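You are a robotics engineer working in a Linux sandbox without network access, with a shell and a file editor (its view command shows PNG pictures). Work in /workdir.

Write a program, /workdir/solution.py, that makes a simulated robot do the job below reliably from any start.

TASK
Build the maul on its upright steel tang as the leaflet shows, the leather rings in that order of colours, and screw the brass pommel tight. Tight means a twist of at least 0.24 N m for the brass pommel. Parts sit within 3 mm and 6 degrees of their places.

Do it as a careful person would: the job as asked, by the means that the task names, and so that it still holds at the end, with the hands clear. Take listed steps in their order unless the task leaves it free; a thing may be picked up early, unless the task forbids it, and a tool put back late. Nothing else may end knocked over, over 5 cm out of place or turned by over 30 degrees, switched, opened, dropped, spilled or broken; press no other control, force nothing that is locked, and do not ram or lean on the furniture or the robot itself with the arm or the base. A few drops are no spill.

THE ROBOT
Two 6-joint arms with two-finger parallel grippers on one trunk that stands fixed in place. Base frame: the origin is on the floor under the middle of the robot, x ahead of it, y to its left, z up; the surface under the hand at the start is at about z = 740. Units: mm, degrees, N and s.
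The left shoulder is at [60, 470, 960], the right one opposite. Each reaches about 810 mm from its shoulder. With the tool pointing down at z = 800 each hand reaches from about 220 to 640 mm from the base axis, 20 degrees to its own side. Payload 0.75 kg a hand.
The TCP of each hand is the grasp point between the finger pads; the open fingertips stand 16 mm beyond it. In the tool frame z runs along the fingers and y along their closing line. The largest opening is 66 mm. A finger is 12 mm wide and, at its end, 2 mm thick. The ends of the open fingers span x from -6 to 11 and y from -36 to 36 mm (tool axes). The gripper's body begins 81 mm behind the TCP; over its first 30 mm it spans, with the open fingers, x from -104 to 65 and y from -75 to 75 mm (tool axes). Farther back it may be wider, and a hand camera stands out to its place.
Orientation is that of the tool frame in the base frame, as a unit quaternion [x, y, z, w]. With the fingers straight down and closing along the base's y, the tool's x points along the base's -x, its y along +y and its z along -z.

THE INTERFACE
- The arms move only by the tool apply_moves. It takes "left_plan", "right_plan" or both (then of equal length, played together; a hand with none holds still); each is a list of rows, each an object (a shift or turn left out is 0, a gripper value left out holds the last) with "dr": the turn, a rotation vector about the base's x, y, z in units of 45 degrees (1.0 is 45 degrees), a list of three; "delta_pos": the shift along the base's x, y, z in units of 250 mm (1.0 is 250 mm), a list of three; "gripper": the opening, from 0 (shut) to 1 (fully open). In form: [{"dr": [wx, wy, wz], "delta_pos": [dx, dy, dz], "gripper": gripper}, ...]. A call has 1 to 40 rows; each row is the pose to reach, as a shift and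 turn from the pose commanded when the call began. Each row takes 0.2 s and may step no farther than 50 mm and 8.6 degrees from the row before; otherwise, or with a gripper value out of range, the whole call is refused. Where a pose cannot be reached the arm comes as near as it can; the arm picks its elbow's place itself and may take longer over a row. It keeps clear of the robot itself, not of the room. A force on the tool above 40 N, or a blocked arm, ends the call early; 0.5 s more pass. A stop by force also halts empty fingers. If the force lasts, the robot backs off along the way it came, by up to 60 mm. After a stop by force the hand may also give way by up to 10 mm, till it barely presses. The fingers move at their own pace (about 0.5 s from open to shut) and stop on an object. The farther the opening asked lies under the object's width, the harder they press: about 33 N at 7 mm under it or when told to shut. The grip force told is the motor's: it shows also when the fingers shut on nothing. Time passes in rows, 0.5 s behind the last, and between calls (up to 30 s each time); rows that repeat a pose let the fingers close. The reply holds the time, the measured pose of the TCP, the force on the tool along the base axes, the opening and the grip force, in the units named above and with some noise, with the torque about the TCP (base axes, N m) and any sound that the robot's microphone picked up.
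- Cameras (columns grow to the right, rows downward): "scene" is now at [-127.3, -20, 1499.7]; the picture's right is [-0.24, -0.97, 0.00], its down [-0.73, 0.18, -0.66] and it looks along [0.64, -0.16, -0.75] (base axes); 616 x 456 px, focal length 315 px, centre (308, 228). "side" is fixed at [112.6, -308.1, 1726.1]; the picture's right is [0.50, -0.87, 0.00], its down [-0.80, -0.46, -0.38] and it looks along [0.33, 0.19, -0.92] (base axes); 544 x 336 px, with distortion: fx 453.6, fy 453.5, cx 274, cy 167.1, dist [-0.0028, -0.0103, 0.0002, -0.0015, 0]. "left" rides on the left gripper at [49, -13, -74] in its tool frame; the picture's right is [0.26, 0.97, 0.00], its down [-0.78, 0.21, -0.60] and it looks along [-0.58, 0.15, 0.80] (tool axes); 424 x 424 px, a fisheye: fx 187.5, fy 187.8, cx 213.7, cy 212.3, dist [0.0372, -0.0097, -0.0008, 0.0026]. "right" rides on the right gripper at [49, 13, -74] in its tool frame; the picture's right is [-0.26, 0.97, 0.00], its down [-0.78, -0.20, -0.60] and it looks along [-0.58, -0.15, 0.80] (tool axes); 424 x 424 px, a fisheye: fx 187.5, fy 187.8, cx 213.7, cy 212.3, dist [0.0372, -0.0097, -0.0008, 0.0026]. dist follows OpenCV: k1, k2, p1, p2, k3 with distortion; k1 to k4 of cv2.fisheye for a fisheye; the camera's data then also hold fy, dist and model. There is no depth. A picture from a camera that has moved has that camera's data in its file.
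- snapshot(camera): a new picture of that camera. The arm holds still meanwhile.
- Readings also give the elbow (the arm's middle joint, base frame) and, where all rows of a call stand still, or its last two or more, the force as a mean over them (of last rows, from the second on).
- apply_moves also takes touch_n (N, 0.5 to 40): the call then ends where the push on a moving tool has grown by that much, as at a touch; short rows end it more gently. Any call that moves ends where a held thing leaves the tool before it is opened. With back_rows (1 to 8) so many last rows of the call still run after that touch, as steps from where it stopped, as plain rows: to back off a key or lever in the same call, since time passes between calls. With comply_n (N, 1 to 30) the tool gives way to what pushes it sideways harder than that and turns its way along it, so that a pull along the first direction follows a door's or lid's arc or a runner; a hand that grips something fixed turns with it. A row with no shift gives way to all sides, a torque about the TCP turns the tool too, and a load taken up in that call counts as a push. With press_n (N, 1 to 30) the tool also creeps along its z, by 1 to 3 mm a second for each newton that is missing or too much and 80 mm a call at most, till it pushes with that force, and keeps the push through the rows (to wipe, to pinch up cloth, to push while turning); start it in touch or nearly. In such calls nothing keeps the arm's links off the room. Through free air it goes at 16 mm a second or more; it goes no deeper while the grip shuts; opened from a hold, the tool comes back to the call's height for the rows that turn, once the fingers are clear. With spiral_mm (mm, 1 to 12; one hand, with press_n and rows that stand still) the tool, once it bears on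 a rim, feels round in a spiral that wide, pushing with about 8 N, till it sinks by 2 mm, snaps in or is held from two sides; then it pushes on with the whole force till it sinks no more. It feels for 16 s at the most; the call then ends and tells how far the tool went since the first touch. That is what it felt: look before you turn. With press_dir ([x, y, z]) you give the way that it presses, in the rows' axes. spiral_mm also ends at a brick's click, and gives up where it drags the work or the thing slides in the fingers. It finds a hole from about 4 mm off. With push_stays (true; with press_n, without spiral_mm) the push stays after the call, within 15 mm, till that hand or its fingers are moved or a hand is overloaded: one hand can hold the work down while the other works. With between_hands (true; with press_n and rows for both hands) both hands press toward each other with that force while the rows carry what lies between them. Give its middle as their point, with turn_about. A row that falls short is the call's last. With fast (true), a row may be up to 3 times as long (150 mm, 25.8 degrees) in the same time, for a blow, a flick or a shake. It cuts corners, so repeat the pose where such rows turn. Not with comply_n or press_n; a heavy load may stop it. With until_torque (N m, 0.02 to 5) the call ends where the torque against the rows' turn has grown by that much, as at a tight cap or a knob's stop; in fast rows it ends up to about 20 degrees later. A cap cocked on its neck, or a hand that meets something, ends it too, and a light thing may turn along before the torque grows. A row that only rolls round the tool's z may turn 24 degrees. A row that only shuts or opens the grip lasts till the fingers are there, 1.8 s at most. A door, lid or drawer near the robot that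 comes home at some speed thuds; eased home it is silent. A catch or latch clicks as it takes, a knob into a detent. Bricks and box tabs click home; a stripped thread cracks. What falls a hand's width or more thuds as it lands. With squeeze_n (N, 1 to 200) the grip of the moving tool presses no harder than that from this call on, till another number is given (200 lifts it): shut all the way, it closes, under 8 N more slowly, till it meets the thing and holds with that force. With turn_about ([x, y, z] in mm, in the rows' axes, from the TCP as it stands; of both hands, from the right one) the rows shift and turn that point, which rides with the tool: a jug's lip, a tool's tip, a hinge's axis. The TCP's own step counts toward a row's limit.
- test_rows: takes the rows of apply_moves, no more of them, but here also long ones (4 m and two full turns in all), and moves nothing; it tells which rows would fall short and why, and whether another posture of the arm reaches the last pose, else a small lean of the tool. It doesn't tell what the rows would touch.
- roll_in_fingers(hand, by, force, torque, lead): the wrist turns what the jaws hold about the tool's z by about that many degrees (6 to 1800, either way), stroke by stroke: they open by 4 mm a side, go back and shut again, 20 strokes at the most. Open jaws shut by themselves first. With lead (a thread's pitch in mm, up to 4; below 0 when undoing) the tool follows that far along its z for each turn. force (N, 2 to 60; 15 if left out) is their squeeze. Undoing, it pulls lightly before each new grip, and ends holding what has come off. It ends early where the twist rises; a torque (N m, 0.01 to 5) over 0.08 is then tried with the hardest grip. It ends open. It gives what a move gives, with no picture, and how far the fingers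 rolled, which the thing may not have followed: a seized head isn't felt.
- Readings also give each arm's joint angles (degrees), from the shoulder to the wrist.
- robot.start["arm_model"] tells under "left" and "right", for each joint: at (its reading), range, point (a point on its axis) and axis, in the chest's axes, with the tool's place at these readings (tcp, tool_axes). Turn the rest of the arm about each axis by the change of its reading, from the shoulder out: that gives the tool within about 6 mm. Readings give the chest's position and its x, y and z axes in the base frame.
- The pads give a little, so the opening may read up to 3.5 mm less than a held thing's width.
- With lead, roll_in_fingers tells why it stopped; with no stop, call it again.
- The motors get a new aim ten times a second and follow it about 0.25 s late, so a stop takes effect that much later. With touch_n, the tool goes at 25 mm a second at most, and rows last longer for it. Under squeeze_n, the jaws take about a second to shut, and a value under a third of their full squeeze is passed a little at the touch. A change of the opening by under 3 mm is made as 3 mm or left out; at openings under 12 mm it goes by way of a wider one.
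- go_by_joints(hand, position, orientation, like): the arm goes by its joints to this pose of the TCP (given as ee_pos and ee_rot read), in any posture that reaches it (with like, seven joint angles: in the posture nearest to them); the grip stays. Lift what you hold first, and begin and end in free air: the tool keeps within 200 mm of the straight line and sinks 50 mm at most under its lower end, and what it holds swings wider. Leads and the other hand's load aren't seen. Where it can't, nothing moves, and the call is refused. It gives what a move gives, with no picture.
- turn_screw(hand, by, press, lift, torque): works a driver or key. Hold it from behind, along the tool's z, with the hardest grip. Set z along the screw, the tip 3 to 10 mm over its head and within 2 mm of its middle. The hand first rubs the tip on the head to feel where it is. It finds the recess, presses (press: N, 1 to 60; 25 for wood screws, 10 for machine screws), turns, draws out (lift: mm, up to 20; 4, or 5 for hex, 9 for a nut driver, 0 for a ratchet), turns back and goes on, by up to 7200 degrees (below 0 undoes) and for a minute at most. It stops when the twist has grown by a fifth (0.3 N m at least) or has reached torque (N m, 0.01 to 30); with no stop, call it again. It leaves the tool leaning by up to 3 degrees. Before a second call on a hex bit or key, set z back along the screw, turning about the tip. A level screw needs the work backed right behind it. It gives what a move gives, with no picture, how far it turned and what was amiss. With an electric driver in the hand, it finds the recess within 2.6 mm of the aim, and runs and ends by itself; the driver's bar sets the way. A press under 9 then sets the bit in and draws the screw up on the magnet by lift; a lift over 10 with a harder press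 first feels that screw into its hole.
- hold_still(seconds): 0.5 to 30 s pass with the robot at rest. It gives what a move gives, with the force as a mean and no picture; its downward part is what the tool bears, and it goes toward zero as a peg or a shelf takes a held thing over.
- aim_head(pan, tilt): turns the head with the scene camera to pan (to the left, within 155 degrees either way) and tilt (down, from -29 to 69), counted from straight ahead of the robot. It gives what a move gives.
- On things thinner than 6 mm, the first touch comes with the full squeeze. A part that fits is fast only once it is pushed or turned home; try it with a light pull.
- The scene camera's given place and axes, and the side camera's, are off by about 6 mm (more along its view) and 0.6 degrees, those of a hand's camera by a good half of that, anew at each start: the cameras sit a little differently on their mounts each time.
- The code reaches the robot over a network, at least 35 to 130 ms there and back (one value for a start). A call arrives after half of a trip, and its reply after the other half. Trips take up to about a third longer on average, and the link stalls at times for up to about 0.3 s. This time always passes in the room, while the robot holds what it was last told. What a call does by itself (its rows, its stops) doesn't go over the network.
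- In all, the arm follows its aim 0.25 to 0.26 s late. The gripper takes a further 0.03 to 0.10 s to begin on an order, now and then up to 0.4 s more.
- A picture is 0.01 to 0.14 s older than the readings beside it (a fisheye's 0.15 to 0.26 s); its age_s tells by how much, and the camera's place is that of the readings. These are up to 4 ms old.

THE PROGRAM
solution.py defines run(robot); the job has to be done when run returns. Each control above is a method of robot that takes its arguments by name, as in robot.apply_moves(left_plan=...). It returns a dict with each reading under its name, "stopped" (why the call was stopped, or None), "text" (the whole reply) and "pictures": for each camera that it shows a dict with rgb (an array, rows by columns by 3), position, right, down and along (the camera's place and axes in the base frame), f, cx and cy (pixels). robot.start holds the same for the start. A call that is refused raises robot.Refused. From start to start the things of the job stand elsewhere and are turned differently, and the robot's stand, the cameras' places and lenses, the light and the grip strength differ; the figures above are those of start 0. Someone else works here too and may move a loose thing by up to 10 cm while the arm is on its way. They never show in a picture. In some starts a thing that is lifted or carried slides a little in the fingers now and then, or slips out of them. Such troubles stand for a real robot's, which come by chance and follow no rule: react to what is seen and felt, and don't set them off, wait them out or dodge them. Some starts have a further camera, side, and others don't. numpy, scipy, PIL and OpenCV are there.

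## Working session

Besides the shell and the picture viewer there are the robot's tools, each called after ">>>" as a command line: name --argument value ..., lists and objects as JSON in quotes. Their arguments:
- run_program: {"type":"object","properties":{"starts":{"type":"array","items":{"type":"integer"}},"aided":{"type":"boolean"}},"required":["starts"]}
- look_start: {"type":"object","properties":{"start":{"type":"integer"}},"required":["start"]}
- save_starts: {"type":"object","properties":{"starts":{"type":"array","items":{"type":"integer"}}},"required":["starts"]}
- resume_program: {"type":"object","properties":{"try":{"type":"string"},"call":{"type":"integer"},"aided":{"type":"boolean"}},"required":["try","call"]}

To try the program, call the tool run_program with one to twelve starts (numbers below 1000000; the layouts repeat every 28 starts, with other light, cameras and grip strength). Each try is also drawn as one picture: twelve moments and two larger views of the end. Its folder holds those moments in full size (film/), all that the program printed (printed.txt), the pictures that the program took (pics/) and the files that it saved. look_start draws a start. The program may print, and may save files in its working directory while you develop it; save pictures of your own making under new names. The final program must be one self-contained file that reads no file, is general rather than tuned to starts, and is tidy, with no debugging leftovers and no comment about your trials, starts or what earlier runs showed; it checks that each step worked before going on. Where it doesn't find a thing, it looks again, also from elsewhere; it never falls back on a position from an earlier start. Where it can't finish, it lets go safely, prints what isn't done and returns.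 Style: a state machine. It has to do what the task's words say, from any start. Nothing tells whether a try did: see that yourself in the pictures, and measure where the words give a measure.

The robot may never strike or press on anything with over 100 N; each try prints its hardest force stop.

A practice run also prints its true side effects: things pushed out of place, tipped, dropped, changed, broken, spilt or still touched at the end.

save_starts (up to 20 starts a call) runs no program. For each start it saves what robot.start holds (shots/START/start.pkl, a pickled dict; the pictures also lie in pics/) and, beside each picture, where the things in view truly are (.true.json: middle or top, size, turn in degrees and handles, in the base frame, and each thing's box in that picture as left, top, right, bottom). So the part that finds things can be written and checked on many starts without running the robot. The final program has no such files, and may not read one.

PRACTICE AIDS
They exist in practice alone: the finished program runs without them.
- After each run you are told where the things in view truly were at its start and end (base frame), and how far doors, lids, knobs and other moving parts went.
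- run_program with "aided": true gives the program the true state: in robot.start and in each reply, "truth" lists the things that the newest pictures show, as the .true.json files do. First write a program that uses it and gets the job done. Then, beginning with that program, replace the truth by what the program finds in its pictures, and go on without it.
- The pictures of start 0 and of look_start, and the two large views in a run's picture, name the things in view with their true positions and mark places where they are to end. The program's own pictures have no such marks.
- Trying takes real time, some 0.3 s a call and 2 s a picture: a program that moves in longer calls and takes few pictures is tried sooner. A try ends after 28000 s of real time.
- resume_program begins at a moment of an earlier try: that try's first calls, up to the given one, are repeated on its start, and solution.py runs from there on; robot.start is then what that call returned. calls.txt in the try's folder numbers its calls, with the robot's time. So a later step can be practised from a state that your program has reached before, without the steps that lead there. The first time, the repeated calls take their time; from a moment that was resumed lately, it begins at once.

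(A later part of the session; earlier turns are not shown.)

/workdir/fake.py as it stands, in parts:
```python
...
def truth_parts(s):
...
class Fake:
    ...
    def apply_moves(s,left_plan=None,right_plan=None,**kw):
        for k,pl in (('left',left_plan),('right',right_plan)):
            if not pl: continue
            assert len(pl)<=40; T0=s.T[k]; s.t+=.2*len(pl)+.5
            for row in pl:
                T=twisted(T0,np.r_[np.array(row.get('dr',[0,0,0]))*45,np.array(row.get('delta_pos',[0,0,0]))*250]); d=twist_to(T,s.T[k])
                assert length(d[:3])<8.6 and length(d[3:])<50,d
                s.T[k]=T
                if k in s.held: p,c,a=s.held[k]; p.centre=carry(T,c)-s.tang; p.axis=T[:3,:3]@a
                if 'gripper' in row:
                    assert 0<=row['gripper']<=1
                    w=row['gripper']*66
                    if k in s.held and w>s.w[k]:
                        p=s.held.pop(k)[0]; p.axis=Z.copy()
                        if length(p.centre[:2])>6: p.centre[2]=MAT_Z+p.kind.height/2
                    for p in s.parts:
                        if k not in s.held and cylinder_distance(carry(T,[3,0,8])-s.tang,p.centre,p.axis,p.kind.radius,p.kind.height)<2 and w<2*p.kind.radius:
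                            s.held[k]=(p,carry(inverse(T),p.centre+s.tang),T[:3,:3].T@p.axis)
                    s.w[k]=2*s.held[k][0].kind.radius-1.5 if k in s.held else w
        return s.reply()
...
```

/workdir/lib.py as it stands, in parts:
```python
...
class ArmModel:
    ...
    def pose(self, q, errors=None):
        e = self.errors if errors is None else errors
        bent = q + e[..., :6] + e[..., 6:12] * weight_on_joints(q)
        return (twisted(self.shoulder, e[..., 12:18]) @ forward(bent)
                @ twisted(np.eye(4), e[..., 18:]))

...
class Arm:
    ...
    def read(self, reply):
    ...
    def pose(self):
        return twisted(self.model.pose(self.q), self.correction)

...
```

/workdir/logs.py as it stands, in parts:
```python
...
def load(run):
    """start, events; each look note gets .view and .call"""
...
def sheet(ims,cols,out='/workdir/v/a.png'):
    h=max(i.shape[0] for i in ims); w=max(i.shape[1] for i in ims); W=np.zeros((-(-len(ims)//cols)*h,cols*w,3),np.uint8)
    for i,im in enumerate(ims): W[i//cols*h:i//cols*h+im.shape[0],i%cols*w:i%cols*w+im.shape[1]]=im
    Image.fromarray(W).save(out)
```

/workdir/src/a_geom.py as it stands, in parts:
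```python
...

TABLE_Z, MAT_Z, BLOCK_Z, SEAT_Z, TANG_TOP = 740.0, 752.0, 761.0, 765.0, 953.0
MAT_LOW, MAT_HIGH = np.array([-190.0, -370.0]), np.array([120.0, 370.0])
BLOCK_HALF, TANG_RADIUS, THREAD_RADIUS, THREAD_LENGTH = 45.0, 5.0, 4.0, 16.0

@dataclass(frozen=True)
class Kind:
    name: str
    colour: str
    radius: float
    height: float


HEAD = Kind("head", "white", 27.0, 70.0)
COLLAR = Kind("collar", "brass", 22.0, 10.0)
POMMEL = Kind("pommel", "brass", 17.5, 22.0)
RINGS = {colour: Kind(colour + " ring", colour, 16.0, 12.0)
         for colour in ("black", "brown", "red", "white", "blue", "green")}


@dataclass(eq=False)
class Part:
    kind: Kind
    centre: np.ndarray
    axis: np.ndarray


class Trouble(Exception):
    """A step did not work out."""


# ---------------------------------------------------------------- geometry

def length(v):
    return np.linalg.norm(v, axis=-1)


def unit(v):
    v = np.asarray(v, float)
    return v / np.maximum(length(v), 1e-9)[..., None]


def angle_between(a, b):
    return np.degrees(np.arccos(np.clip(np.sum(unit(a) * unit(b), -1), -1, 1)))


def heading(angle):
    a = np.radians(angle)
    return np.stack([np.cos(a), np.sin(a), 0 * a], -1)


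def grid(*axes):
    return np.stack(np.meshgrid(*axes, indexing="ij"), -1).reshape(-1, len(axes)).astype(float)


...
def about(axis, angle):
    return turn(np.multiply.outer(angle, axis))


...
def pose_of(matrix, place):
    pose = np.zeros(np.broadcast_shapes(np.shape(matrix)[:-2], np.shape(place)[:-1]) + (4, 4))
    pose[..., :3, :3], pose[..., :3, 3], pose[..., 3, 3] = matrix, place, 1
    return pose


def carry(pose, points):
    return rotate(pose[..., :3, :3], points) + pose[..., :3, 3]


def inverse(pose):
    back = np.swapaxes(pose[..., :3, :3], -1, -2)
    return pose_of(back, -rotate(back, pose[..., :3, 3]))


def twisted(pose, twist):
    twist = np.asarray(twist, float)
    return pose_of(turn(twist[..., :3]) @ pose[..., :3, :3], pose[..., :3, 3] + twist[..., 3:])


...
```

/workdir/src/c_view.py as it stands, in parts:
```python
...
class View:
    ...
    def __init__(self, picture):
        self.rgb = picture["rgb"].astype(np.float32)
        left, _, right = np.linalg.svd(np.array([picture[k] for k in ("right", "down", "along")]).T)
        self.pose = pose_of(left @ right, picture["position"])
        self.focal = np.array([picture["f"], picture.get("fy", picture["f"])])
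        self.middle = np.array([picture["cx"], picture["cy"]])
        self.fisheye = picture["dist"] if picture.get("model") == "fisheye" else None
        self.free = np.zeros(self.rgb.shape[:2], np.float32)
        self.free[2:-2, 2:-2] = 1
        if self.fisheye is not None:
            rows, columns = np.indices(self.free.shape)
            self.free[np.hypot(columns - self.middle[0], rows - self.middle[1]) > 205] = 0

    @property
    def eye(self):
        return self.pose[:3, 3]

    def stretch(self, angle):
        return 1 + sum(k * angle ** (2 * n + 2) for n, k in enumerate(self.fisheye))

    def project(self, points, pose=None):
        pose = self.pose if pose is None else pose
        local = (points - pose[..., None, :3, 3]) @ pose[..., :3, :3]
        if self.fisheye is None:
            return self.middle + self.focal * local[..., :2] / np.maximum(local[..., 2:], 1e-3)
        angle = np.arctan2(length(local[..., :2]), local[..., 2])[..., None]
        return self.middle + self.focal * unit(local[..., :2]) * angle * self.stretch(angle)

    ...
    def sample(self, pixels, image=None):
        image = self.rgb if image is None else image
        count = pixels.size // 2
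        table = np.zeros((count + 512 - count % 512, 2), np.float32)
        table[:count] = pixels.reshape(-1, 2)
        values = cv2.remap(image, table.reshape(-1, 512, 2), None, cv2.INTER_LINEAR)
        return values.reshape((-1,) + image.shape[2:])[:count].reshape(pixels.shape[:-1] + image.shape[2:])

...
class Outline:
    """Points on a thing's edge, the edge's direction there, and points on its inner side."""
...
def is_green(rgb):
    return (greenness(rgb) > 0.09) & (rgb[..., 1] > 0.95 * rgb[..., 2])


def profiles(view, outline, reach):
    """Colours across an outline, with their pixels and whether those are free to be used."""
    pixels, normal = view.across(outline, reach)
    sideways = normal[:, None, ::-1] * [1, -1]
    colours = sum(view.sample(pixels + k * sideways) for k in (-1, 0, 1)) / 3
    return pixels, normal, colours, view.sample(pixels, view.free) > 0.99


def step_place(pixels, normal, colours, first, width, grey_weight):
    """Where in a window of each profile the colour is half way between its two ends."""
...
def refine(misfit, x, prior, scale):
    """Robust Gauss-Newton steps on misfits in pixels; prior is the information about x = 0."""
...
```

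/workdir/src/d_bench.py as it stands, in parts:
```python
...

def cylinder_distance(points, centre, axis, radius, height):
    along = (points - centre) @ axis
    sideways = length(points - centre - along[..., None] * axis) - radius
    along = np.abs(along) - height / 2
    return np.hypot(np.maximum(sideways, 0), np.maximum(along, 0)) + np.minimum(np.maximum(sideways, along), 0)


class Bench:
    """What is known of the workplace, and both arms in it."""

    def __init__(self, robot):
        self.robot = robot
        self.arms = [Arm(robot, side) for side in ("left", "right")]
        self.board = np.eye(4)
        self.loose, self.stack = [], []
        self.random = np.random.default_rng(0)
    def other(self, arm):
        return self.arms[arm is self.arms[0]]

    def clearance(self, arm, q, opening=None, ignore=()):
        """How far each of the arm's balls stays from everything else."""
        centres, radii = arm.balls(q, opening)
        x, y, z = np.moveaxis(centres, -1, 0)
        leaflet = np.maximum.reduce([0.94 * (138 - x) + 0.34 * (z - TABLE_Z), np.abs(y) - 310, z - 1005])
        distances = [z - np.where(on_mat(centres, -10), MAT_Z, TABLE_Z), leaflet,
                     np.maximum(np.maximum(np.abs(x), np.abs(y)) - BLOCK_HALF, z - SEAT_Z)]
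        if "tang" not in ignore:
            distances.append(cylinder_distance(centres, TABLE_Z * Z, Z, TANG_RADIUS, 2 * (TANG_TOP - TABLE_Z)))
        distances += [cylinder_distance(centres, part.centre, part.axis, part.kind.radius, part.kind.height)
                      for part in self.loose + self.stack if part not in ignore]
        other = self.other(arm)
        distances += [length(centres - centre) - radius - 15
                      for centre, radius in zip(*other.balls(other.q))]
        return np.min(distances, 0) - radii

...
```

```bash
cd /workdir; python3 - <<'E'
p='src/a_geom.py'; s=open(p).read()
a=s.index('@dataclass(frozen=True)'); b=s.index('class Trouble')
s=s[:a]+'''@dataclass(frozen=True)
class Kind:
    """A turned part with a hole; bevel is how far its two edges are taken off, inward and along."""
    name: str
    colour: str
    radius: float
    height: float
    bevel: tuple = (0.6, 0.6)


HEAD = Kind("head", "white", 27.0, 70.0, (1.5, 1.5))
COLLAR = Kind("collar", "brass", 22.0, 10.0)
POMMEL = Kind("pommel", "brass", 17.5, 22.0, (2.5, 5.0))
RINGS = {colour: Kind(colour + " ring", colour, 16.0, 12.0)
         for colour in ("black", "brown", "red", "white", "blue", "green")}
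HOLE_RADIUS = 5.75


@dataclass(eq=False)
class Part:
    kind: Kind
    centre: np.ndarray
    axis: np.ndarray

    def moved(self, pose):
        return Part(self.kind, carry(pose, self.centre), pose[:3, :3] @ self.axis)

    def circle(self, radius, along, count=48):
        spoke = unit(np.cross(self.axis, [0.3, 0.9, 0.1]))
        return (self.centre + along * self.axis
                + radius * about(self.axis, np.arange(count) * 360 / count) @ spoke)

    def surface(self):
        """Points whose hull is the part."""
        kind, (inward, along) = self.kind, self.kind.bevel
        return np.concatenate([self.circle(kind.radius - inset, end * (kind.height / 2 - drop))
                               for end in (1, -1) for inset, drop in ((inward, 0), (0, along))])

    def distance(self, points):
        along = (points - self.centre) @ self.axis
        sideways = length(points - self.centre - along[..., None] * self.axis)
        return box_distance(np.stack([sideways - self.kind.radius,
                                      np.abs(along) - self.kind.height / 2], -1))


'''+s[b:]
s=s.replace("765.0, 953.0","764.0, 953.0")
s=s.replace('''def heading(angle):''','''def box_distance(excess):
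    """Signed distance to a box, from how far a point lies beyond each pair of its faces."""
    return length(np.maximum(excess, 0)) + np.minimum(excess.max(-1), 0)


def heading(angle):''')
open(p,'w').write(s)
E
cat > src/d_parts.py <<'E'
# ---------------------------------------------------------------- seeing the parts

# Colours as logarithms relative to the mat's: least and most light, redness, blueness, spread.
COLOURS = {
    "mat": (-0.8, 0.3, 0.0, 0.0, 0.06),
    "table": (-1.2, -0.45, 0.66, -0.08, 0.06),
    "wood": (-0.2, 0.45, 0.66, -0.29, 0.07),
    "black": (-3.0, -0.8, 0.35, 0.11, 0.12),
    "brown": (-1.5, -0.4, 0.86, -0.15, 0.10),
    "red": (-1.6, -0.5, 1.5, 0.15, 0.22),
    "white": (0.1, 1.2, 0.41, 0.06, 0.09),
    "brass": (-0.7, 0.9, 0.64, -0.8, 0.22),
    "blue": (-1.3, -0.3, 0.07, 0.6, 0.15),
    "green": (-0.8, -0.1, -0.11, -0.14, 0.06),
}
CELL = 3.0
PLAN_X, PLAN_Y = np.arange(-290, 200, CELL), np.arange(-480, 480, CELL)


def tones(view, rgb):
    """Light, redness and blueness of colours, relative to the mat in the same picture."""
    logs = np.log((rgb + 3) / (view.mat_colour + 3))
    return np.stack([logs[..., 1], logs[..., 0] - logs[..., 1], logs[..., 2] - logs[..., 1]], -1)


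def likeness(tone, colour):
    darkest, lightest, redness, blueness, spread = COLOURS[colour]
    light = tone[..., 0]
    spread = spread ** 2 + (0.02 * np.exp(-light)) ** 2
    misfit = ((tone[..., 1] - redness) ** 2 + (tone[..., 2] - blueness) ** 2) / spread
    return 1 / (1 + ((misfit + (light - np.clip(light, darkest, lightest)) ** 2 / 0.015) / 4) ** 2)


def share_of(tone, colour):
    """How sure it is that tones are of this colour and no other."""
    return likeness(tone, colour) / (sum(likeness(tone, other) for other in COLOURS) + 0.02)


def disc_mean(plan, inner, outer):
    span = CELL * np.arange(-int(outer / CELL), int(outer / CELL) + 1)
    radius = np.hypot(span[:, None], span)
    kernel = ((radius >= inner) & (radius <= outer)).astype(np.float32)
    return cv2.filter2D(plan, -1, kernel / kernel.sum(), borderType=cv2.BORDER_CONSTANT)


def plan_of(view, z, images):
    """Pictures laid out on a level, each times a weight for how well that shows, and the weight."""
    spots = grid(PLAN_X, PLAN_Y, [z])
    pixels = view.project(spots).reshape(len(PLAN_X), len(PLAN_Y), 2)
    distance = length(spots - view.eye).reshape(pixels.shape[:2])
    weight = view.sample(pixels, view.free) * (view.focal[0] / distance) ** 2 * (
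        np.maximum(view.eye[2] - z, 0) / distance) ** 2
    return [(view.sample(pixels, image) * weight).astype(np.float32) for image in images], weight.astype(np.float32)


def spot_parts(views):
    """Rough places of the loose parts, from blobs of their colours; and how well each place shows."""
    names = list(RINGS) + ["brass"]
    sums, weights, tall = 0, 1e-9, np.zeros((2, len(PLAN_X), len(PLAN_Y)), np.float32)
    for view in views:
        tone = tones(view, cv2.GaussianBlur(view.rgb, (0, 0), 0.7))
        likes = {colour: likeness(tone, colour) for colour in COLOURS}
        total = sum(likes.values()) + 0.02
        shares = [likes[name] / total for name in names]
        plans, weight = plan_of(view, MAT_Z + 8, shares)
        sums, weights = sums + np.array(plans), weights + weight
        for z in (MAT_Z + 10, MAT_Z + 30, MAT_Z + 50):
            (plan,), weight = plan_of(view, z, [shares[names.index("white")]])
            tall += disc_mean(plan, 0, 25), disc_mean(weight, 0, 25)
    seen = disc_mean(weights, 0, 13)
    scores = {HEAD: tall[0] / (tall[1] + 0.03) * (PLAN_X[:, None] < MAT_HIGH[0] + 10)}
    for name, plan in zip(names, sums):
        around = disc_mean(plan, 26, 34) / (disc_mean(weights, 26, 34) + 0.003)
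        scores[RINGS.get(name, POMMEL)] = disc_mean(plan, 0, 14) / (seen + 0.003) - 1.5 * around
    return scores, seen


def part_outline(view, part, spacing=3.0):
    """The part's silhouette, a point every few pixels."""
    surface = part.surface()
    pixels = view.project(surface)
    ring = cv2.convexHull(pixels.astype(np.float32), returnPoints=False)[:, 0]
    ring = np.r_[ring, ring[0]]
    along = np.r_[0, np.cumsum(length(np.diff(pixels[ring], axis=0)))]
    at = np.linspace(0, along[-1], int(np.clip(along[-1] / spacing, 12, 70)), endpoint=False)

    def points(where):
        return np.stack([np.interp(where % along[-1], along, c) for c in surface[ring].T], 1)

    return Outline(points(at), unit(points(at + 1) - points(at - 1)), np.tile(part.centre, (len(at), 1)))


def part_edges(view, outline, colour, reach):
    """Finds where a colour on the inner side of an outline ends."""
    pixels, normal, colours, free = profiles(view, outline, reach + 2.5)
    tone = tones(view, colours)
    like = likeness(tone, colour)
    change = length((tone[:, 8:-2] - tone[:, 2:-8]) * [0.5, 1, 1])
    strength = (change / (change + 0.25) * np.maximum(like[:, :-10], like[:, 1:-9])
                * (1 - 0.7 * like[:, 10:]) * (free[:, :-10] & free[:, 10:]))
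    edges = step_place(pixels, normal, colours, strength.argmax(1), 11, 0.5)
    return edges, normal, strength.max(1) > 0.06, free[:, free.shape[1] // 2]


def fit_part(views, part, spread, reaches):
    """Fits a part's silhouette to pictures; spread is the covariance of its twist.

    Returns the part and the share of its silhouette that the pictures bear out.
    """
    home = pose_of(np.eye(3), part.centre)
    twist = np.zeros(6)
    for reach in reaches:
        motion = twisted(home, twist) @ inverse(home)
        matches, usable = [], 0
        for view in views:
            outline = part_outline(view, part.moved(motion))
            span = max(2, round(reach * view.focal[0] / length(part.centre - view.eye)))
            edges, normal, found, free = part_edges(view, outline, part.kind.colour, span)
            matches.append((view, carry(inverse(motion), outline.points[found]) - part.centre,
                            edges[found], normal[found], span))
            usable += free.sum()

        def misfit(x):
            return np.concatenate([
                np.sum((view.project(carry(twisted(home, x)[:, None], points)) - edges) * normal, -1)
                for view, points, edges, normal, _ in matches], -1)

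        scale = np.concatenate([np.full(len(match[1]), match[4] / 4) for match in matches])
        twist, _, errors = refine(misfit, twist, np.linalg.inv(spread), scale)
    fit_part.last = (matches, errors)
    return part.moved(twisted(home, twist) @ inverse(home)), np.sum(np.exp(-errors ** 2)) / max(usable, 10)


E
git mv 2>/dev/null; mv src/d_bench.py src/e_bench.py
python3 - <<'E'
p='/workdir/src/c_view.py'; s=open(p).read()
s=s.replace('''    @property
    def eye(self):''','''        green = self.rgb[::3, ::3][is_green(self.rgb[::3, ::3])]
        self.mat_colour = np.median(green, 0) if len(green) > 20 else np.array([68.0, 100, 82])

    @property
    def eye(self):''').replace("205] = 0\n\n        green","205] = 0\n        green")
open(p,'w').write(s)
p='/workdir/src/e_bench.py'; s=open(p).read()
a=s.index('def cylinder_distance'); b=s.index('class Bench')
s=s[:a]+'''TANG = Part(Kind("tang", "steel", TANG_RADIUS, TANG_TOP - MAT_Z), (TANG_TOP + MAT_Z) / 2 * Z, Z)


'''+s[b:]
a=s.index('        distances = [z - np.where'); b=s.index('        other = self.other(arm)')
s=s[:a]+'''        mat = np.maximum(centres[..., :2] - MAT_HIGH, MAT_LOW - centres[..., :2])
        distances = [z - TABLE_Z, leaflet, box_distance(np.concatenate([mat, z[..., None] - MAT_Z], -1)),
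                     box_distance(np.abs(centres) - [BLOCK_HALF, BLOCK_HALF, SEAT_Z])]
        distances += [part.distance(centres) for part in [TANG] + self.loose + self.stack if part not in ignore]
'''+s[b:]
open(p,'w').write(s)
p='/workdir/fake.py'; s=open(p).read()
s=s.replace("cylinder_distance(carry(T,[3,0,8])-s.tang,p.centre,p.axis,p.kind.radius,p.kind.height)","p.distance(carry(T,[3,0,8])-s.tang)")
open(p,'w').write(s)
E
./build.sh x2.py; cat > /tmp/d.py <<'E'
import sys; sys.path.insert(0,'/workdir')
from logs import *
import time,fake
ims=[]
for run in ('008_start7','008_start0'):
    st,ev=load(run); tang,parts=fake.truth_parts(int(run.split('start')[1]))
    sc=[view(k) for t,n,k in ev if t=='scene']; hs=[view(k) for t,n,k in ev if t=='look'][:12]
    for views in (sc,hs):
        t=time.time(); scores,seen=spot_parts(views); print(time.time()-t)
        im=np.zeros(seen.shape+(3,))
        for k,s in scores.items():
            c={'black':(120,120,120),'brown':(200,100,40),'red':(255,0,0),'white':(255,255,255),'blue':(60,60,255),'green':(0,255,0),'brass':(255,255,0)}[k.colour] if k is not HEAD else (255,0,255)
            im+=np.clip(s,0,1)[...,None]*c
        ims.append(cv2.resize(np.clip(im,0,255).astype(np.uint8)[::-1,::-1],None,fx=2,fy=2))
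        o=[]
        for p in parts:
            i,j=np.round((p.centre[:2]-[PLAN_X[0],PLAN_Y[0]])/CELL).astype(int); o.append('%s %.2f'%(p.kind.name.split()[0],scores[POMMEL if p.kind is COLLAR else p.kind][i-2:i+3,j-2:j+3].max()))
        print(*o)
sheet(ims,2)
E
python3 /tmp/d.py
```

```text
0.07093501091003418
head 0.74 collar 0.72 black 0.67 brown 0.54 brown 0.55 white 0.71 red 0.84 white 0.82 brown 0.12 black 0.70 pommel 0.73 blue 0.82 green 0.46
0.5151593685150146
head 0.90 collar 0.77 black 0.76 brown 0.58 brown 0.57 white 0.78 red 0.86 white 0.77 brown 0.30 black 0.73 pommel 0.84 blue 0.84 green 0.47
0.0605626106262207
head 0.79 collar 0.64 black 0.73 brown 0.55 brown 0.55 white 0.80 red 0.87 white 0.83 brown 0.51 black 0.71 pommel 0.80 blue 0.81 green 0.37
0.5185408592224121
head 0.91 collar 0.69 black 0.76 brown 0.58 brown 0.55 white 0.80 red 0.90 white 0.84 brown 0.56 black 0.70 pommel 0.80 blue 0.85 green 0.43
```

View /workdir/v/a.png

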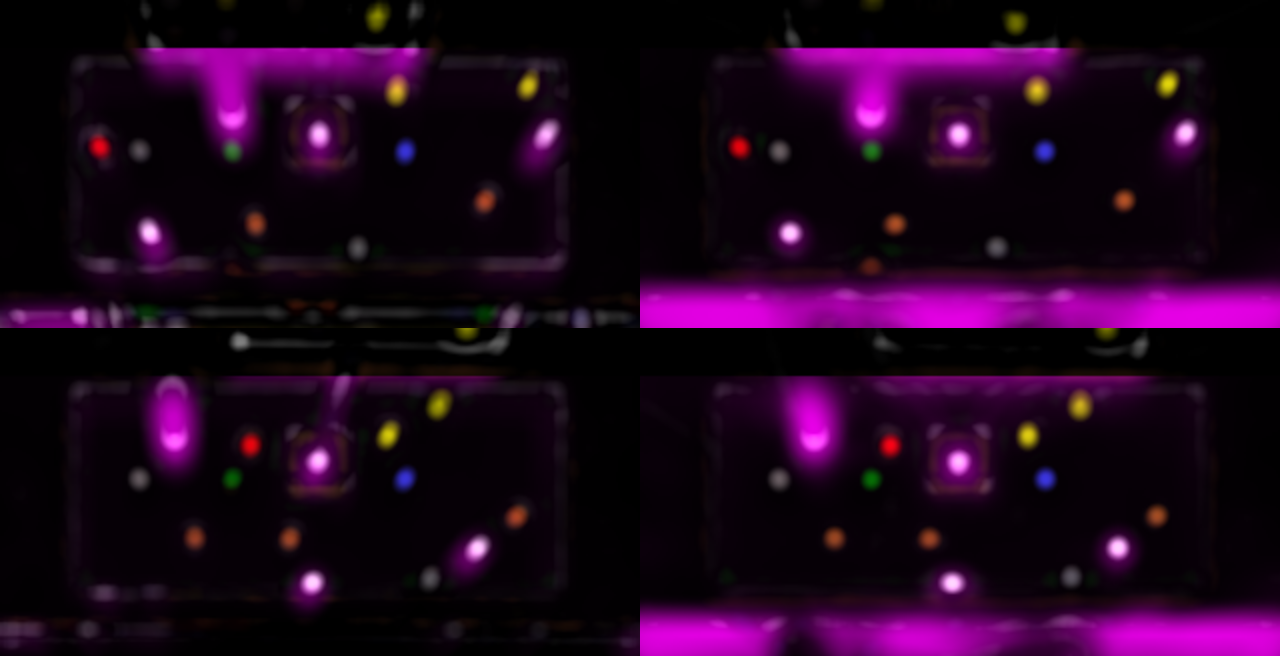

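```bash
cd /workdir; ls; ls src runs; wc -l src/*.py; cat build.sh; cat src/a_geom.py
```

```text
__pycache__
build.sh
cam0.py
fake.py
lib.py
lib0.py
logs.py
mont.py
pics
runs
shots
solution.py
src
start0
v
vis0.py
runs:
003_start4
004_start0
005_start2
006_start23
006_start25
006_start9
007_start0
007_start2
007_start7
008_start0
008_start7
009_start2
010_start2
011_start2
012_start2

src:
a_geom.py
b_arm.py
c_view.py
d_parts.py
dev.py
e_bench.py
x1.py
x2.py
x3.py
  158 src/a_geom.py
  270 src/b_arm.py
  243 src/c_view.py
  133 src/d_parts.py
   36 src/dev.py
   91 src/e_bench.py
   53 src/x1.py
  124 src/x2.py
   30 src/x3.py
 1138 total
#!/bin/sh
# usage: build.sh main_file [nodev]
cd /workdir/src
cat [a-w]_*.py > /workdir/lib.py
if [ "$2" = nodev ]; then cat /workdir/lib.py $1 > /workdir/solution.py; else cat /workdir/lib.py $1 dev.py > /workdir/solution.py; fi
python3 -m py_compile /workdir/solution.py
"""Builds the maul on its tang in the leaflet's order and screws the pommel tight.

Places are given in the board's frame: the origin lies on the floor under the tang, x runs along
the mat's short side away from the robot, z is up. Units are mm, degrees, N and N m. A pose is a
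4 x 4 matrix; a twist is a turn (rotation vector) followed by a shift, both along the board's axes.
"""
from dataclasses import dataclass

import cv2
import numpy as np
from scipy.spatial.transform import Rotation

X, Y, Z = np.eye(3)

TABLE_Z, MAT_Z, BLOCK_Z, SEAT_Z, TANG_TOP = 740.0, 752.0, 761.0, 764.0, 953.0
MAT_LOW, MAT_HIGH = np.array([-190.0, -370.0]), np.array([120.0, 370.0])
BLOCK_HALF, TANG_RADIUS, THREAD_RADIUS, THREAD_LENGTH = 45.0, 5.0, 4.0, 16.0


@dataclass(frozen=True)
class Kind:
    """A turned part with a hole; bevel is how far its two edges are taken off, inward and along."""
    name: str
    colour: str
    radius: float
    height: float
    bevel: tuple = (0.6, 0.6)


HEAD = Kind("head", "white", 27.0, 70.0, (1.5, 1.5))
COLLAR = Kind("collar", "brass", 22.0, 10.0)
POMMEL = Kind("pommel", "brass", 17.5, 22.0, (2.5, 5.0))
RINGS = {colour: Kind(colour + " ring", colour, 16.0, 12.0)
         for colour in ("black", "brown", "red", "white", "blue", "green")}
HOLE_RADIUS = 5.75


@dataclass(eq=False)
class Part:
    kind: Kind
    centre: np.ndarray
    axis: np.ndarray

    def moved(self, pose):
        return Part(self.kind, carry(pose, self.centre), pose[:3, :3] @ self.axis)

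    def circle(self, radius, along, count=48):
        spoke = unit(np.cross(self.axis, [0.3, 0.9, 0.1]))
        return (self.centre + along * self.axis
                + radius * about(self.axis, np.arange(count) * 360 / count) @ spoke)

    def surface(self):
        """Points whose hull is the part."""
        kind, (inward, along) = self.kind, self.kind.bevel
        return np.concatenate([self.circle(kind.radius - inset, end * (kind.height / 2 - drop))
                               for end in (1, -1) for inset, drop in ((inward, 0), (0, along))])

    def distance(self, points):
        along = (points - self.centre) @ self.axis
        sideways = length(points - self.centre - along[..., None] * self.axis)
        return box_distance(np.stack([sideways - self.kind.radius,
                                      np.abs(along) - self.kind.height / 2], -1))


class Trouble(Exception):
    """A step did not work out."""


# ---------------------------------------------------------------- geometry

def length(v):
    return np.linalg.norm(v, axis=-1)


def unit(v):
    v = np.asarray(v, float)
    return v / np.maximum(length(v), 1e-9)[..., None]


def angle_between(a, b):
    return np.degrees(np.arccos(np.clip(np.sum(unit(a) * unit(b), -1), -1, 1)))


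def box_distance(excess):
    """Signed distance to a box, from how far a point lies beyond each pair of its faces."""
    return length(np.maximum(excess, 0)) + np.minimum(excess.max(-1), 0)


def heading(angle):
    a = np.radians(angle)
    return np.stack([np.cos(a), np.sin(a), 0 * a], -1)


def grid(*axes):
    return np.stack(np.meshgrid(*axes, indexing="ij"), -1).reshape(-1, len(axes)).astype(float)


def turn(vector):
    """Rotation matrices from rotation vectors."""
    vector = np.array(vector, float)
    matrices = Rotation.from_rotvec(vector.reshape(-1, 3), degrees=True).as_matrix()
    return matrices.reshape(vector.shape[:-1] + (3, 3))


def turn_vector(matrix):
    vectors = Rotation.from_matrix(np.array(matrix).reshape(-1, 3, 3)).as_rotvec(degrees=True)
    return vectors.reshape(matrix.shape[:-2] + (3,))


def about(axis, angle):
    return turn(np.multiply.outer(angle, axis))


def rotate(matrix, vector):
    return (matrix @ np.asarray(vector, float)[..., None])[..., 0]


def pose_of(matrix, place):
    pose = np.zeros(np.broadcast_shapes(np.shape(matrix)[:-2], np.shape(place)[:-1]) + (4, 4))
    pose[..., :3, :3], pose[..., :3, 3], pose[..., 3, 3] = matrix, place, 1
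    return pose


def carry(pose, points):
    return rotate(pose[..., :3, :3], points) + pose[..., :3, 3]


def inverse(pose):
    back = np.swapaxes(pose[..., :3, :3], -1, -2)
    return pose_of(back, -rotate(back, pose[..., :3, 3]))


def twisted(pose, twist):
    twist = np.asarray(twist, float)
    return pose_of(turn(twist[..., :3]) @ pose[..., :3, :3], pose[..., :3, 3] + twist[..., 3:])


def shifted(pose, shift):
    return pose_of(pose[..., :3, :3], pose[..., :3, 3] + shift)


def twist_to(goal, pose):
    """The twist that takes pose to goal."""
    matrix = goal[..., :3, :3] @ np.swapaxes(pose[..., :3, :3], -1, -2)
    return np.concatenate([turn_vector(matrix), goal[..., :3, 3] - pose[..., :3, 3]], -1)


def attitude(yaw, tilt):
    """Fingers closing level and leaning by tilt from straight down toward yaw, camera below."""
    return about(Z, yaw) @ about(Y, 180 - np.asarray(tilt, float))


def slopes(function, x, step=0.01):
    """Value and Jacobian of a function that takes a stack of arguments."""
    values = function(x + np.vstack([np.zeros(len(x)), step * np.eye(len(x))]))
    return values[0], np.moveaxis(values[1:] - values[0], 0, -1) / step
```

```bash
cd /workdir; cat src/b_arm.py
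```

```text
# ---------------------------------------------------------------- kinematics

UPPER_ARM, FOREARM, HAND = np.array([60.0, 0.0, 300.0]), 300.0, 199.8
JOINT_LOW = np.array([-120.0, -95.0, 24.0, -165.0, 12.0, -165.0])
JOINT_HIGH = np.array([120.0, 68.0, 168.0, 165.0, 120.0, 165.0])
FULL_OPENING = 66.0


def forward(q):
    """The tool's pose from the shoulder."""
    waist = about(Z, q[..., 0])
    forearm = waist @ about(Y, q[..., 1] + q[..., 2])
    tool = forearm @ about(Z, q[..., 3]) @ about(Y, q[..., 4]) @ about(Z, q[..., 5])
    return pose_of(tool, elbow_of(q) + FOREARM * forearm[..., 2] + HAND * tool[..., 2])


def elbow_of(q):
    return about(Z, q[..., 0]) @ about(Y, q[..., 1]) @ UPPER_ARM


def backward(pose):
    """Joint angles with the elbow up and the wrist bent down; out of reach, a straight arm."""
    wrist = pose[..., :3, 3] - HAND * pose[..., :3, 2]
    span, upper = length(wrist), length(UPPER_ARM)
    waist = np.degrees(np.arctan2(wrist[..., 1], wrist[..., 0]))
    lean = angle_between(wrist, Z)

    def corner(near, far):
        cosine = (near ** 2 + span ** 2 - far ** 2) / (2 * near * span)
        return np.degrees(np.arccos(np.clip(cosine, -1, 1)))

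    shoulder = lean - corner(upper, FOREARM) - angle_between(UPPER_ARM, Z)
    forearm = lean + corner(FOREARM, upper)
    rest = about(Y, -forearm) @ about(Z, -waist) @ pose[..., :3, :3]
    return np.stack([waist, shoulder, forearm - shoulder,
                     np.degrees(np.arctan2(rest[..., 1, 2], rest[..., 0, 2])),
                     np.degrees(np.arccos(np.clip(rest[..., 2, 2], -1, 1))),
                     np.degrees(np.arctan2(rest[..., 2, 1], -rest[..., 2, 0]))], -1)


def joint_room(q):
    """How far the nearest joint is from the end of its usable range."""
    return np.minimum(q - JOINT_LOW, JOINT_HIGH - q).min(-1)


def weight_on_joints(q):
    """The share of its greatest gravity load that each joint bears."""
    forearm = about(Y, q[..., 1] + q[..., 2])
    wrist = forearm @ about(Z, q[..., 3])
    hand = (wrist @ about(Y, q[..., 4]))[..., 2]
    upper = about(Y, q[..., 1]) @ unit(UPPER_ARM)
    moment = np.cross(Z, hand)
    none = 0 * hand[..., 0]
    return np.stack([none, (upper + 0.7 * forearm[..., 2] + 0.15 * hand)[..., 0] / 1.85,
                     (forearm[..., 2] + 0.25 * hand)[..., 0] / 1.25,
                     np.sum(moment * forearm[..., 2], -1), np.sum(moment * wrist[..., 1], -1),
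                     none], -1)


class ArmModel:
    """Where the hand truly is for given joint angles, learnt from what its camera sees.

    The unknowns are joint offsets, joint sag, a twist of the shoulder and a twist of the hand.
    """

    SPREAD = np.array([3.0, 3, 3, 4, 4, 4] + [1.0] * 6
                      + [0.7, 0.7, 1.2, 12, 12, 5] + [0.5, 0.5, 0.5, 1, 1, 1])
    UNEXPLAINED = np.diag(np.square([0.2, 0.2, 0.2, 0.8, 0.8, 0.8]))

    def __init__(self, shoulder):
        self.shoulder = shoulder
        self.errors = np.zeros(len(self.SPREAD))
        self.covariance = np.diag(self.SPREAD ** 2)
        self.sightings = []

    def pose(self, q, errors=None):
        e = self.errors if errors is None else errors
        bent = q + e[..., :6] + e[..., 6:12] * weight_on_joints(q)
        return (twisted(self.shoulder, e[..., 12:18]) @ forward(bent)
                @ twisted(np.eye(4), e[..., 18:]))

    def joints(self, pose):
        e = self.errors
        bent = backward(inverse(twisted(self.shoulder, e[12:18])) @ pose
                        @ inverse(twisted(np.eye(4), e[18:])))
        q = bent - e[:6]
        for _ in range(2):
            q = bent - e[:6] - e[6:12] * weight_on_joints(q)
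        return q

    def doubt(self, q):
        """Covariance of the twist between the modelled and the true pose."""
        pose = self.pose(q)
        _, jacobian = slopes(lambda e: twist_to(self.pose(q, e), pose), self.errors)
        return jacobian @ self.covariance @ jacobian.T + self.UNEXPLAINED

    def learn(self, q, pose, information):
        noise = np.linalg.inv(information + 1e-4 * np.eye(6)) + self.UNEXPLAINED
        self.sightings.append((q, pose, np.linalg.inv(np.linalg.cholesky(noise))))
        qs, poses, whiteners = map(np.array, zip(*self.sightings))
        for _ in range(2):
            misfit, jacobian = slopes(
                lambda e: rotate(whiteners, twist_to(self.pose(qs, e[:, None]), poses)), self.errors)
            weight = np.repeat(1 / (1 + np.sum(misfit ** 2, 1) / 25), 6)
            jacobian = jacobian.reshape(-1, len(self.errors))
            self.covariance = np.linalg.inv(
                jacobian.T @ (weight[:, None] * jacobian) + np.diag(self.SPREAD ** -2))
            self.errors = self.errors - self.covariance @ (
                jacobian.T @ (weight * misfit.ravel()) + self.errors / self.SPREAD ** 2)


# ---------------------------------------------------------------- moving an arm

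FINGER_BALLS = np.array([[3, 1, 11, 5.5], [3, 3, 2, 8], [3, 7, -12, 11], [3, 13, -30, 15],
                         [3, 24, -50, 21]], float)
BODY_BALLS = np.array([[0, -52, -88, 28], [0, -18, -88, 30], [0, 18, -88, 30], [0, 52, -88, 28],
                       [-48, 0, -96, 29], [-82, 0, -96, 28], [50, -10, -80, 21], [50, 10, -80, 21],
                       [0, 0, -125, 45], [0, 0, -165, 40], [0, 0, -200, 42]], float)
FINGERS = 2 * len(FINGER_BALLS)


class Stiction:
    """How far ahead of its place each joint has to be aimed to move one way or the other."""

    DROOP = np.array([0, -1.1, -0.3, 0, -0.2, 0])
    SLACK = np.array([0.2, 0.3, 0.2, 0.13, 0.14, 0.13])
    SLACK_BY_LOAD = np.array([0, 0.6, 0.35, 0, 0.05, 0])

    def __init__(self):
        self.extra = np.zeros((6, 2))
        self.covariance = np.tile(np.diag([0.2, 0.06]) ** 2, (6, 1, 1))

    def band(self, q):
        """The middle and the half width of the lead within which the joints stick."""
        load = weight_on_joints(q)
        slack = self.SLACK + self.SLACK_BY_LOAD * np.abs(load) + self.extra[:, 1]
        return self.DROOP * load + self.extra[:, 0], np.maximum(slack, 0.03)

    def learn(self, q, lead, side, moved):
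        """Takes in the lead at which joints that were pushed to one side have come to rest."""
        drift = np.outer(np.minimum(np.abs(moved).max() / 20 + 0.15, 1) * self.SLACK, [1.0, 0.25])
        self.covariance += drift[:, None] ** 2 * np.eye(2)
        middle, slack = self.band(q)
        surprise = lead - middle - side * slack
        for j in np.flatnonzero((np.abs(side) == 1) & ((moved * side > 0.04) | (surprise * side > 0))):
            row = np.array([1, side[j]])
            gain = self.covariance[j] @ row / (row @ self.covariance[j] @ row + 0.04 ** 2)
            self.extra[j] += gain * surprise[j]
            self.covariance[j] -= np.outer(gain, row @ self.covariance[j])


class Arm:
    """One arm. Its joints stick, so each is aimed ahead of its goal by the slack it has shown."""

    def __init__(self, robot, side):
        self.robot, self.side = robot, side
        self.mirror = np.array([-1, 1, 1, -1, 1, -1]) if side == "left" else np.ones(6)
        start = robot.start
        self.shoulder = np.add(start["chest position"], start["arm_model"][side]["point"][1])
        self.model = ArmModel(pose_of(np.eye(3), self.shoulder))
        self.correction = np.zeros(6)
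        self.held = None
        self.read(start)
        self.aim = self.q.copy()
        self.stiction = Stiction()
        eye = View(start["pictures"][side]).pose
        self.mount = inverse(shifted(self.reading, self.shoulder)) @ eye

    def read(self, reply):
        self.reply = reply
        self.reading = pose_of(Rotation.from_quat(reply[self.side + "_ee_rot"]).as_matrix(),
                               reply[self.side + "_ee_pos"] - self.shoulder)
        self.q = backward(self.reading)
        self.opening = reply[self.side + "_width"]
        self.force = np.array(reply[self.side + "_force"])
        self.torque = np.array(reply[self.side + "_wrist_torque"])

    @property
    def pose(self):
        return twisted(self.model.pose(self.q), self.correction)

    def joints(self, pose):
        return self.model.joints(twisted(pose, -self.correction))

    def balls(self, q, opening=None):
        """Centres and radii of balls that cover the fingers, the hand and the forearm."""
        half = (self.opening if opening is None else opening) / 2
        finger = FINGER_BALLS + [0, half, 0, 0]
        balls = np.vstack([finger, finger * [1, -1, 1, 1], BODY_BALLS])
        if self.held:
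            kind = self.held.kind
            balls = np.vstack([balls, np.r_[self.held.centre, np.hypot(kind.radius, kind.height / 2)]])
        pose = self.model.pose(q)[..., None, :, :]
        wrist = carry(pose, -HAND * Z)
        elbow = carry(self.model.shoulder, elbow_of(q))[..., None, :]
        forearm = wrist + (elbow - wrist) * np.linspace(0.15, 1, 6)[:, None]
        return (np.concatenate([carry(pose, balls[:, :3]), forearm], -2),
                np.r_[balls[:, 3], np.full(6, 40.0)])

    def send(self, aims, opening=None, **options):
        """Plays joint aims, one to a row."""
        for first in range(0, len(aims), 40):
            chunk = aims[first:first + 40]
            rows = [{"dr": (twist[:3] / 45).tolist(), "delta_pos": (twist[3:] / 250).tolist()}
                    for twist in twist_to(forward(chunk), forward(self.aim))]
            if opening is not None:
                rows[0]["gripper"] = min(opening / FULL_OPENING, 1.0)
            self.read(self.robot.apply_moves(**{self.side + "_plan": rows}, **options))
            self.aim = chunk[-1].copy()
            if self.reply["stopped"]:
                self.aim = self.q.copy()
                return False
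        return True

    def jump(self, q):
        """Goes by the joints, which also makes sure of the posture and of what the arm is aimed at."""
        pose = shifted(forward(q), self.shoulder)
        self.read(self.robot.go_by_joints(
            hand=self.side, position=pose[:3, 3].tolist(),
            orientation=Rotation.from_matrix(pose[:3, :3]).as_quat().tolist(),
            like=np.insert(q * self.mirror, 2, 0).tolist()))
        self.aim = q.copy()

    def follow(self, path, step=30.0, free=True, **options):
        """Takes the joints along a path, the tool going about step mm a row; free: it touches nothing."""
        path = np.vstack([self.q, path])
        moves = twist_to(forward(path[1:]), forward(path[:-1]))
        cost = np.maximum.reduce([length(moves[:, 3:]), 5.5 * length(moves[:, :3]),
                                  3 * np.abs(np.diff(path, axis=0)).max(1)])
        along = np.r_[0, np.cumsum(cost + 1e-6)]
        phase = np.linspace(0, 1, int(np.ceil(1.3 * along[-1] / step)) + 1)
        at = along[-1] * (phase - 0.3 * np.sin(2 * np.pi * phase) / (2 * np.pi))
        path = np.stack([np.interp(at, along, joint) for joint in path.T], 1)
        middle, slack = self.stiction.band(path)
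        side = np.clip((self.aim - self.q - middle[0]) / slack[0], -1, 1)
        aims = []
        for k, move in enumerate(np.diff(path, axis=0), 1):
            side = np.clip(side + move / 0.025, -1, 1)
            aims.append(path[k] + middle[k] + side * slack[k])
        done = self.send(np.array(aims + aims[-1:]), **options)
        self.last = (path[0], path[-1], side, free)
        if done and free:
            self.stiction.learn(self.q, self.aim - self.q, side, self.q - path[0])
        return done

    def line_to(self, goal):
        twist = twist_to(goal, self.pose)
        count = int(max(length(twist[3:]) / 8, length(twist[:3]) / 2)) + 1
        return self.joints(twisted(self.pose, np.outer(np.arange(1, count + 1) / count, twist)))

    def glide(self, goal, step=12.0, **options):
        """Moves the tool in a straight line."""
        path = self.line_to(goal)
        if joint_room(path).min() < -5 or np.abs(np.diff(path, axis=0, prepend=[self.q])).max() > 30:
            raise Trouble("the %s arm cannot go there in a line" % self.side)
        return self.follow(path, step, **options)

    def settle(self, goal, level=0.6, height=1.5, tries=6):
        """Corrects until the tool is that near the goal, sideways and in height."""
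        for _ in range(tries):
            twist = twist_to(goal, self.pose)
            if length(twist[3:5]) < level and abs(twist[5]) < height and length(twist[:3]) < 1:
                return True
            self.glide(goal)
        return False

    def grip(self, opening, **options):
        self.send(np.tile(self.aim, (5, 1)), opening, **options)
```

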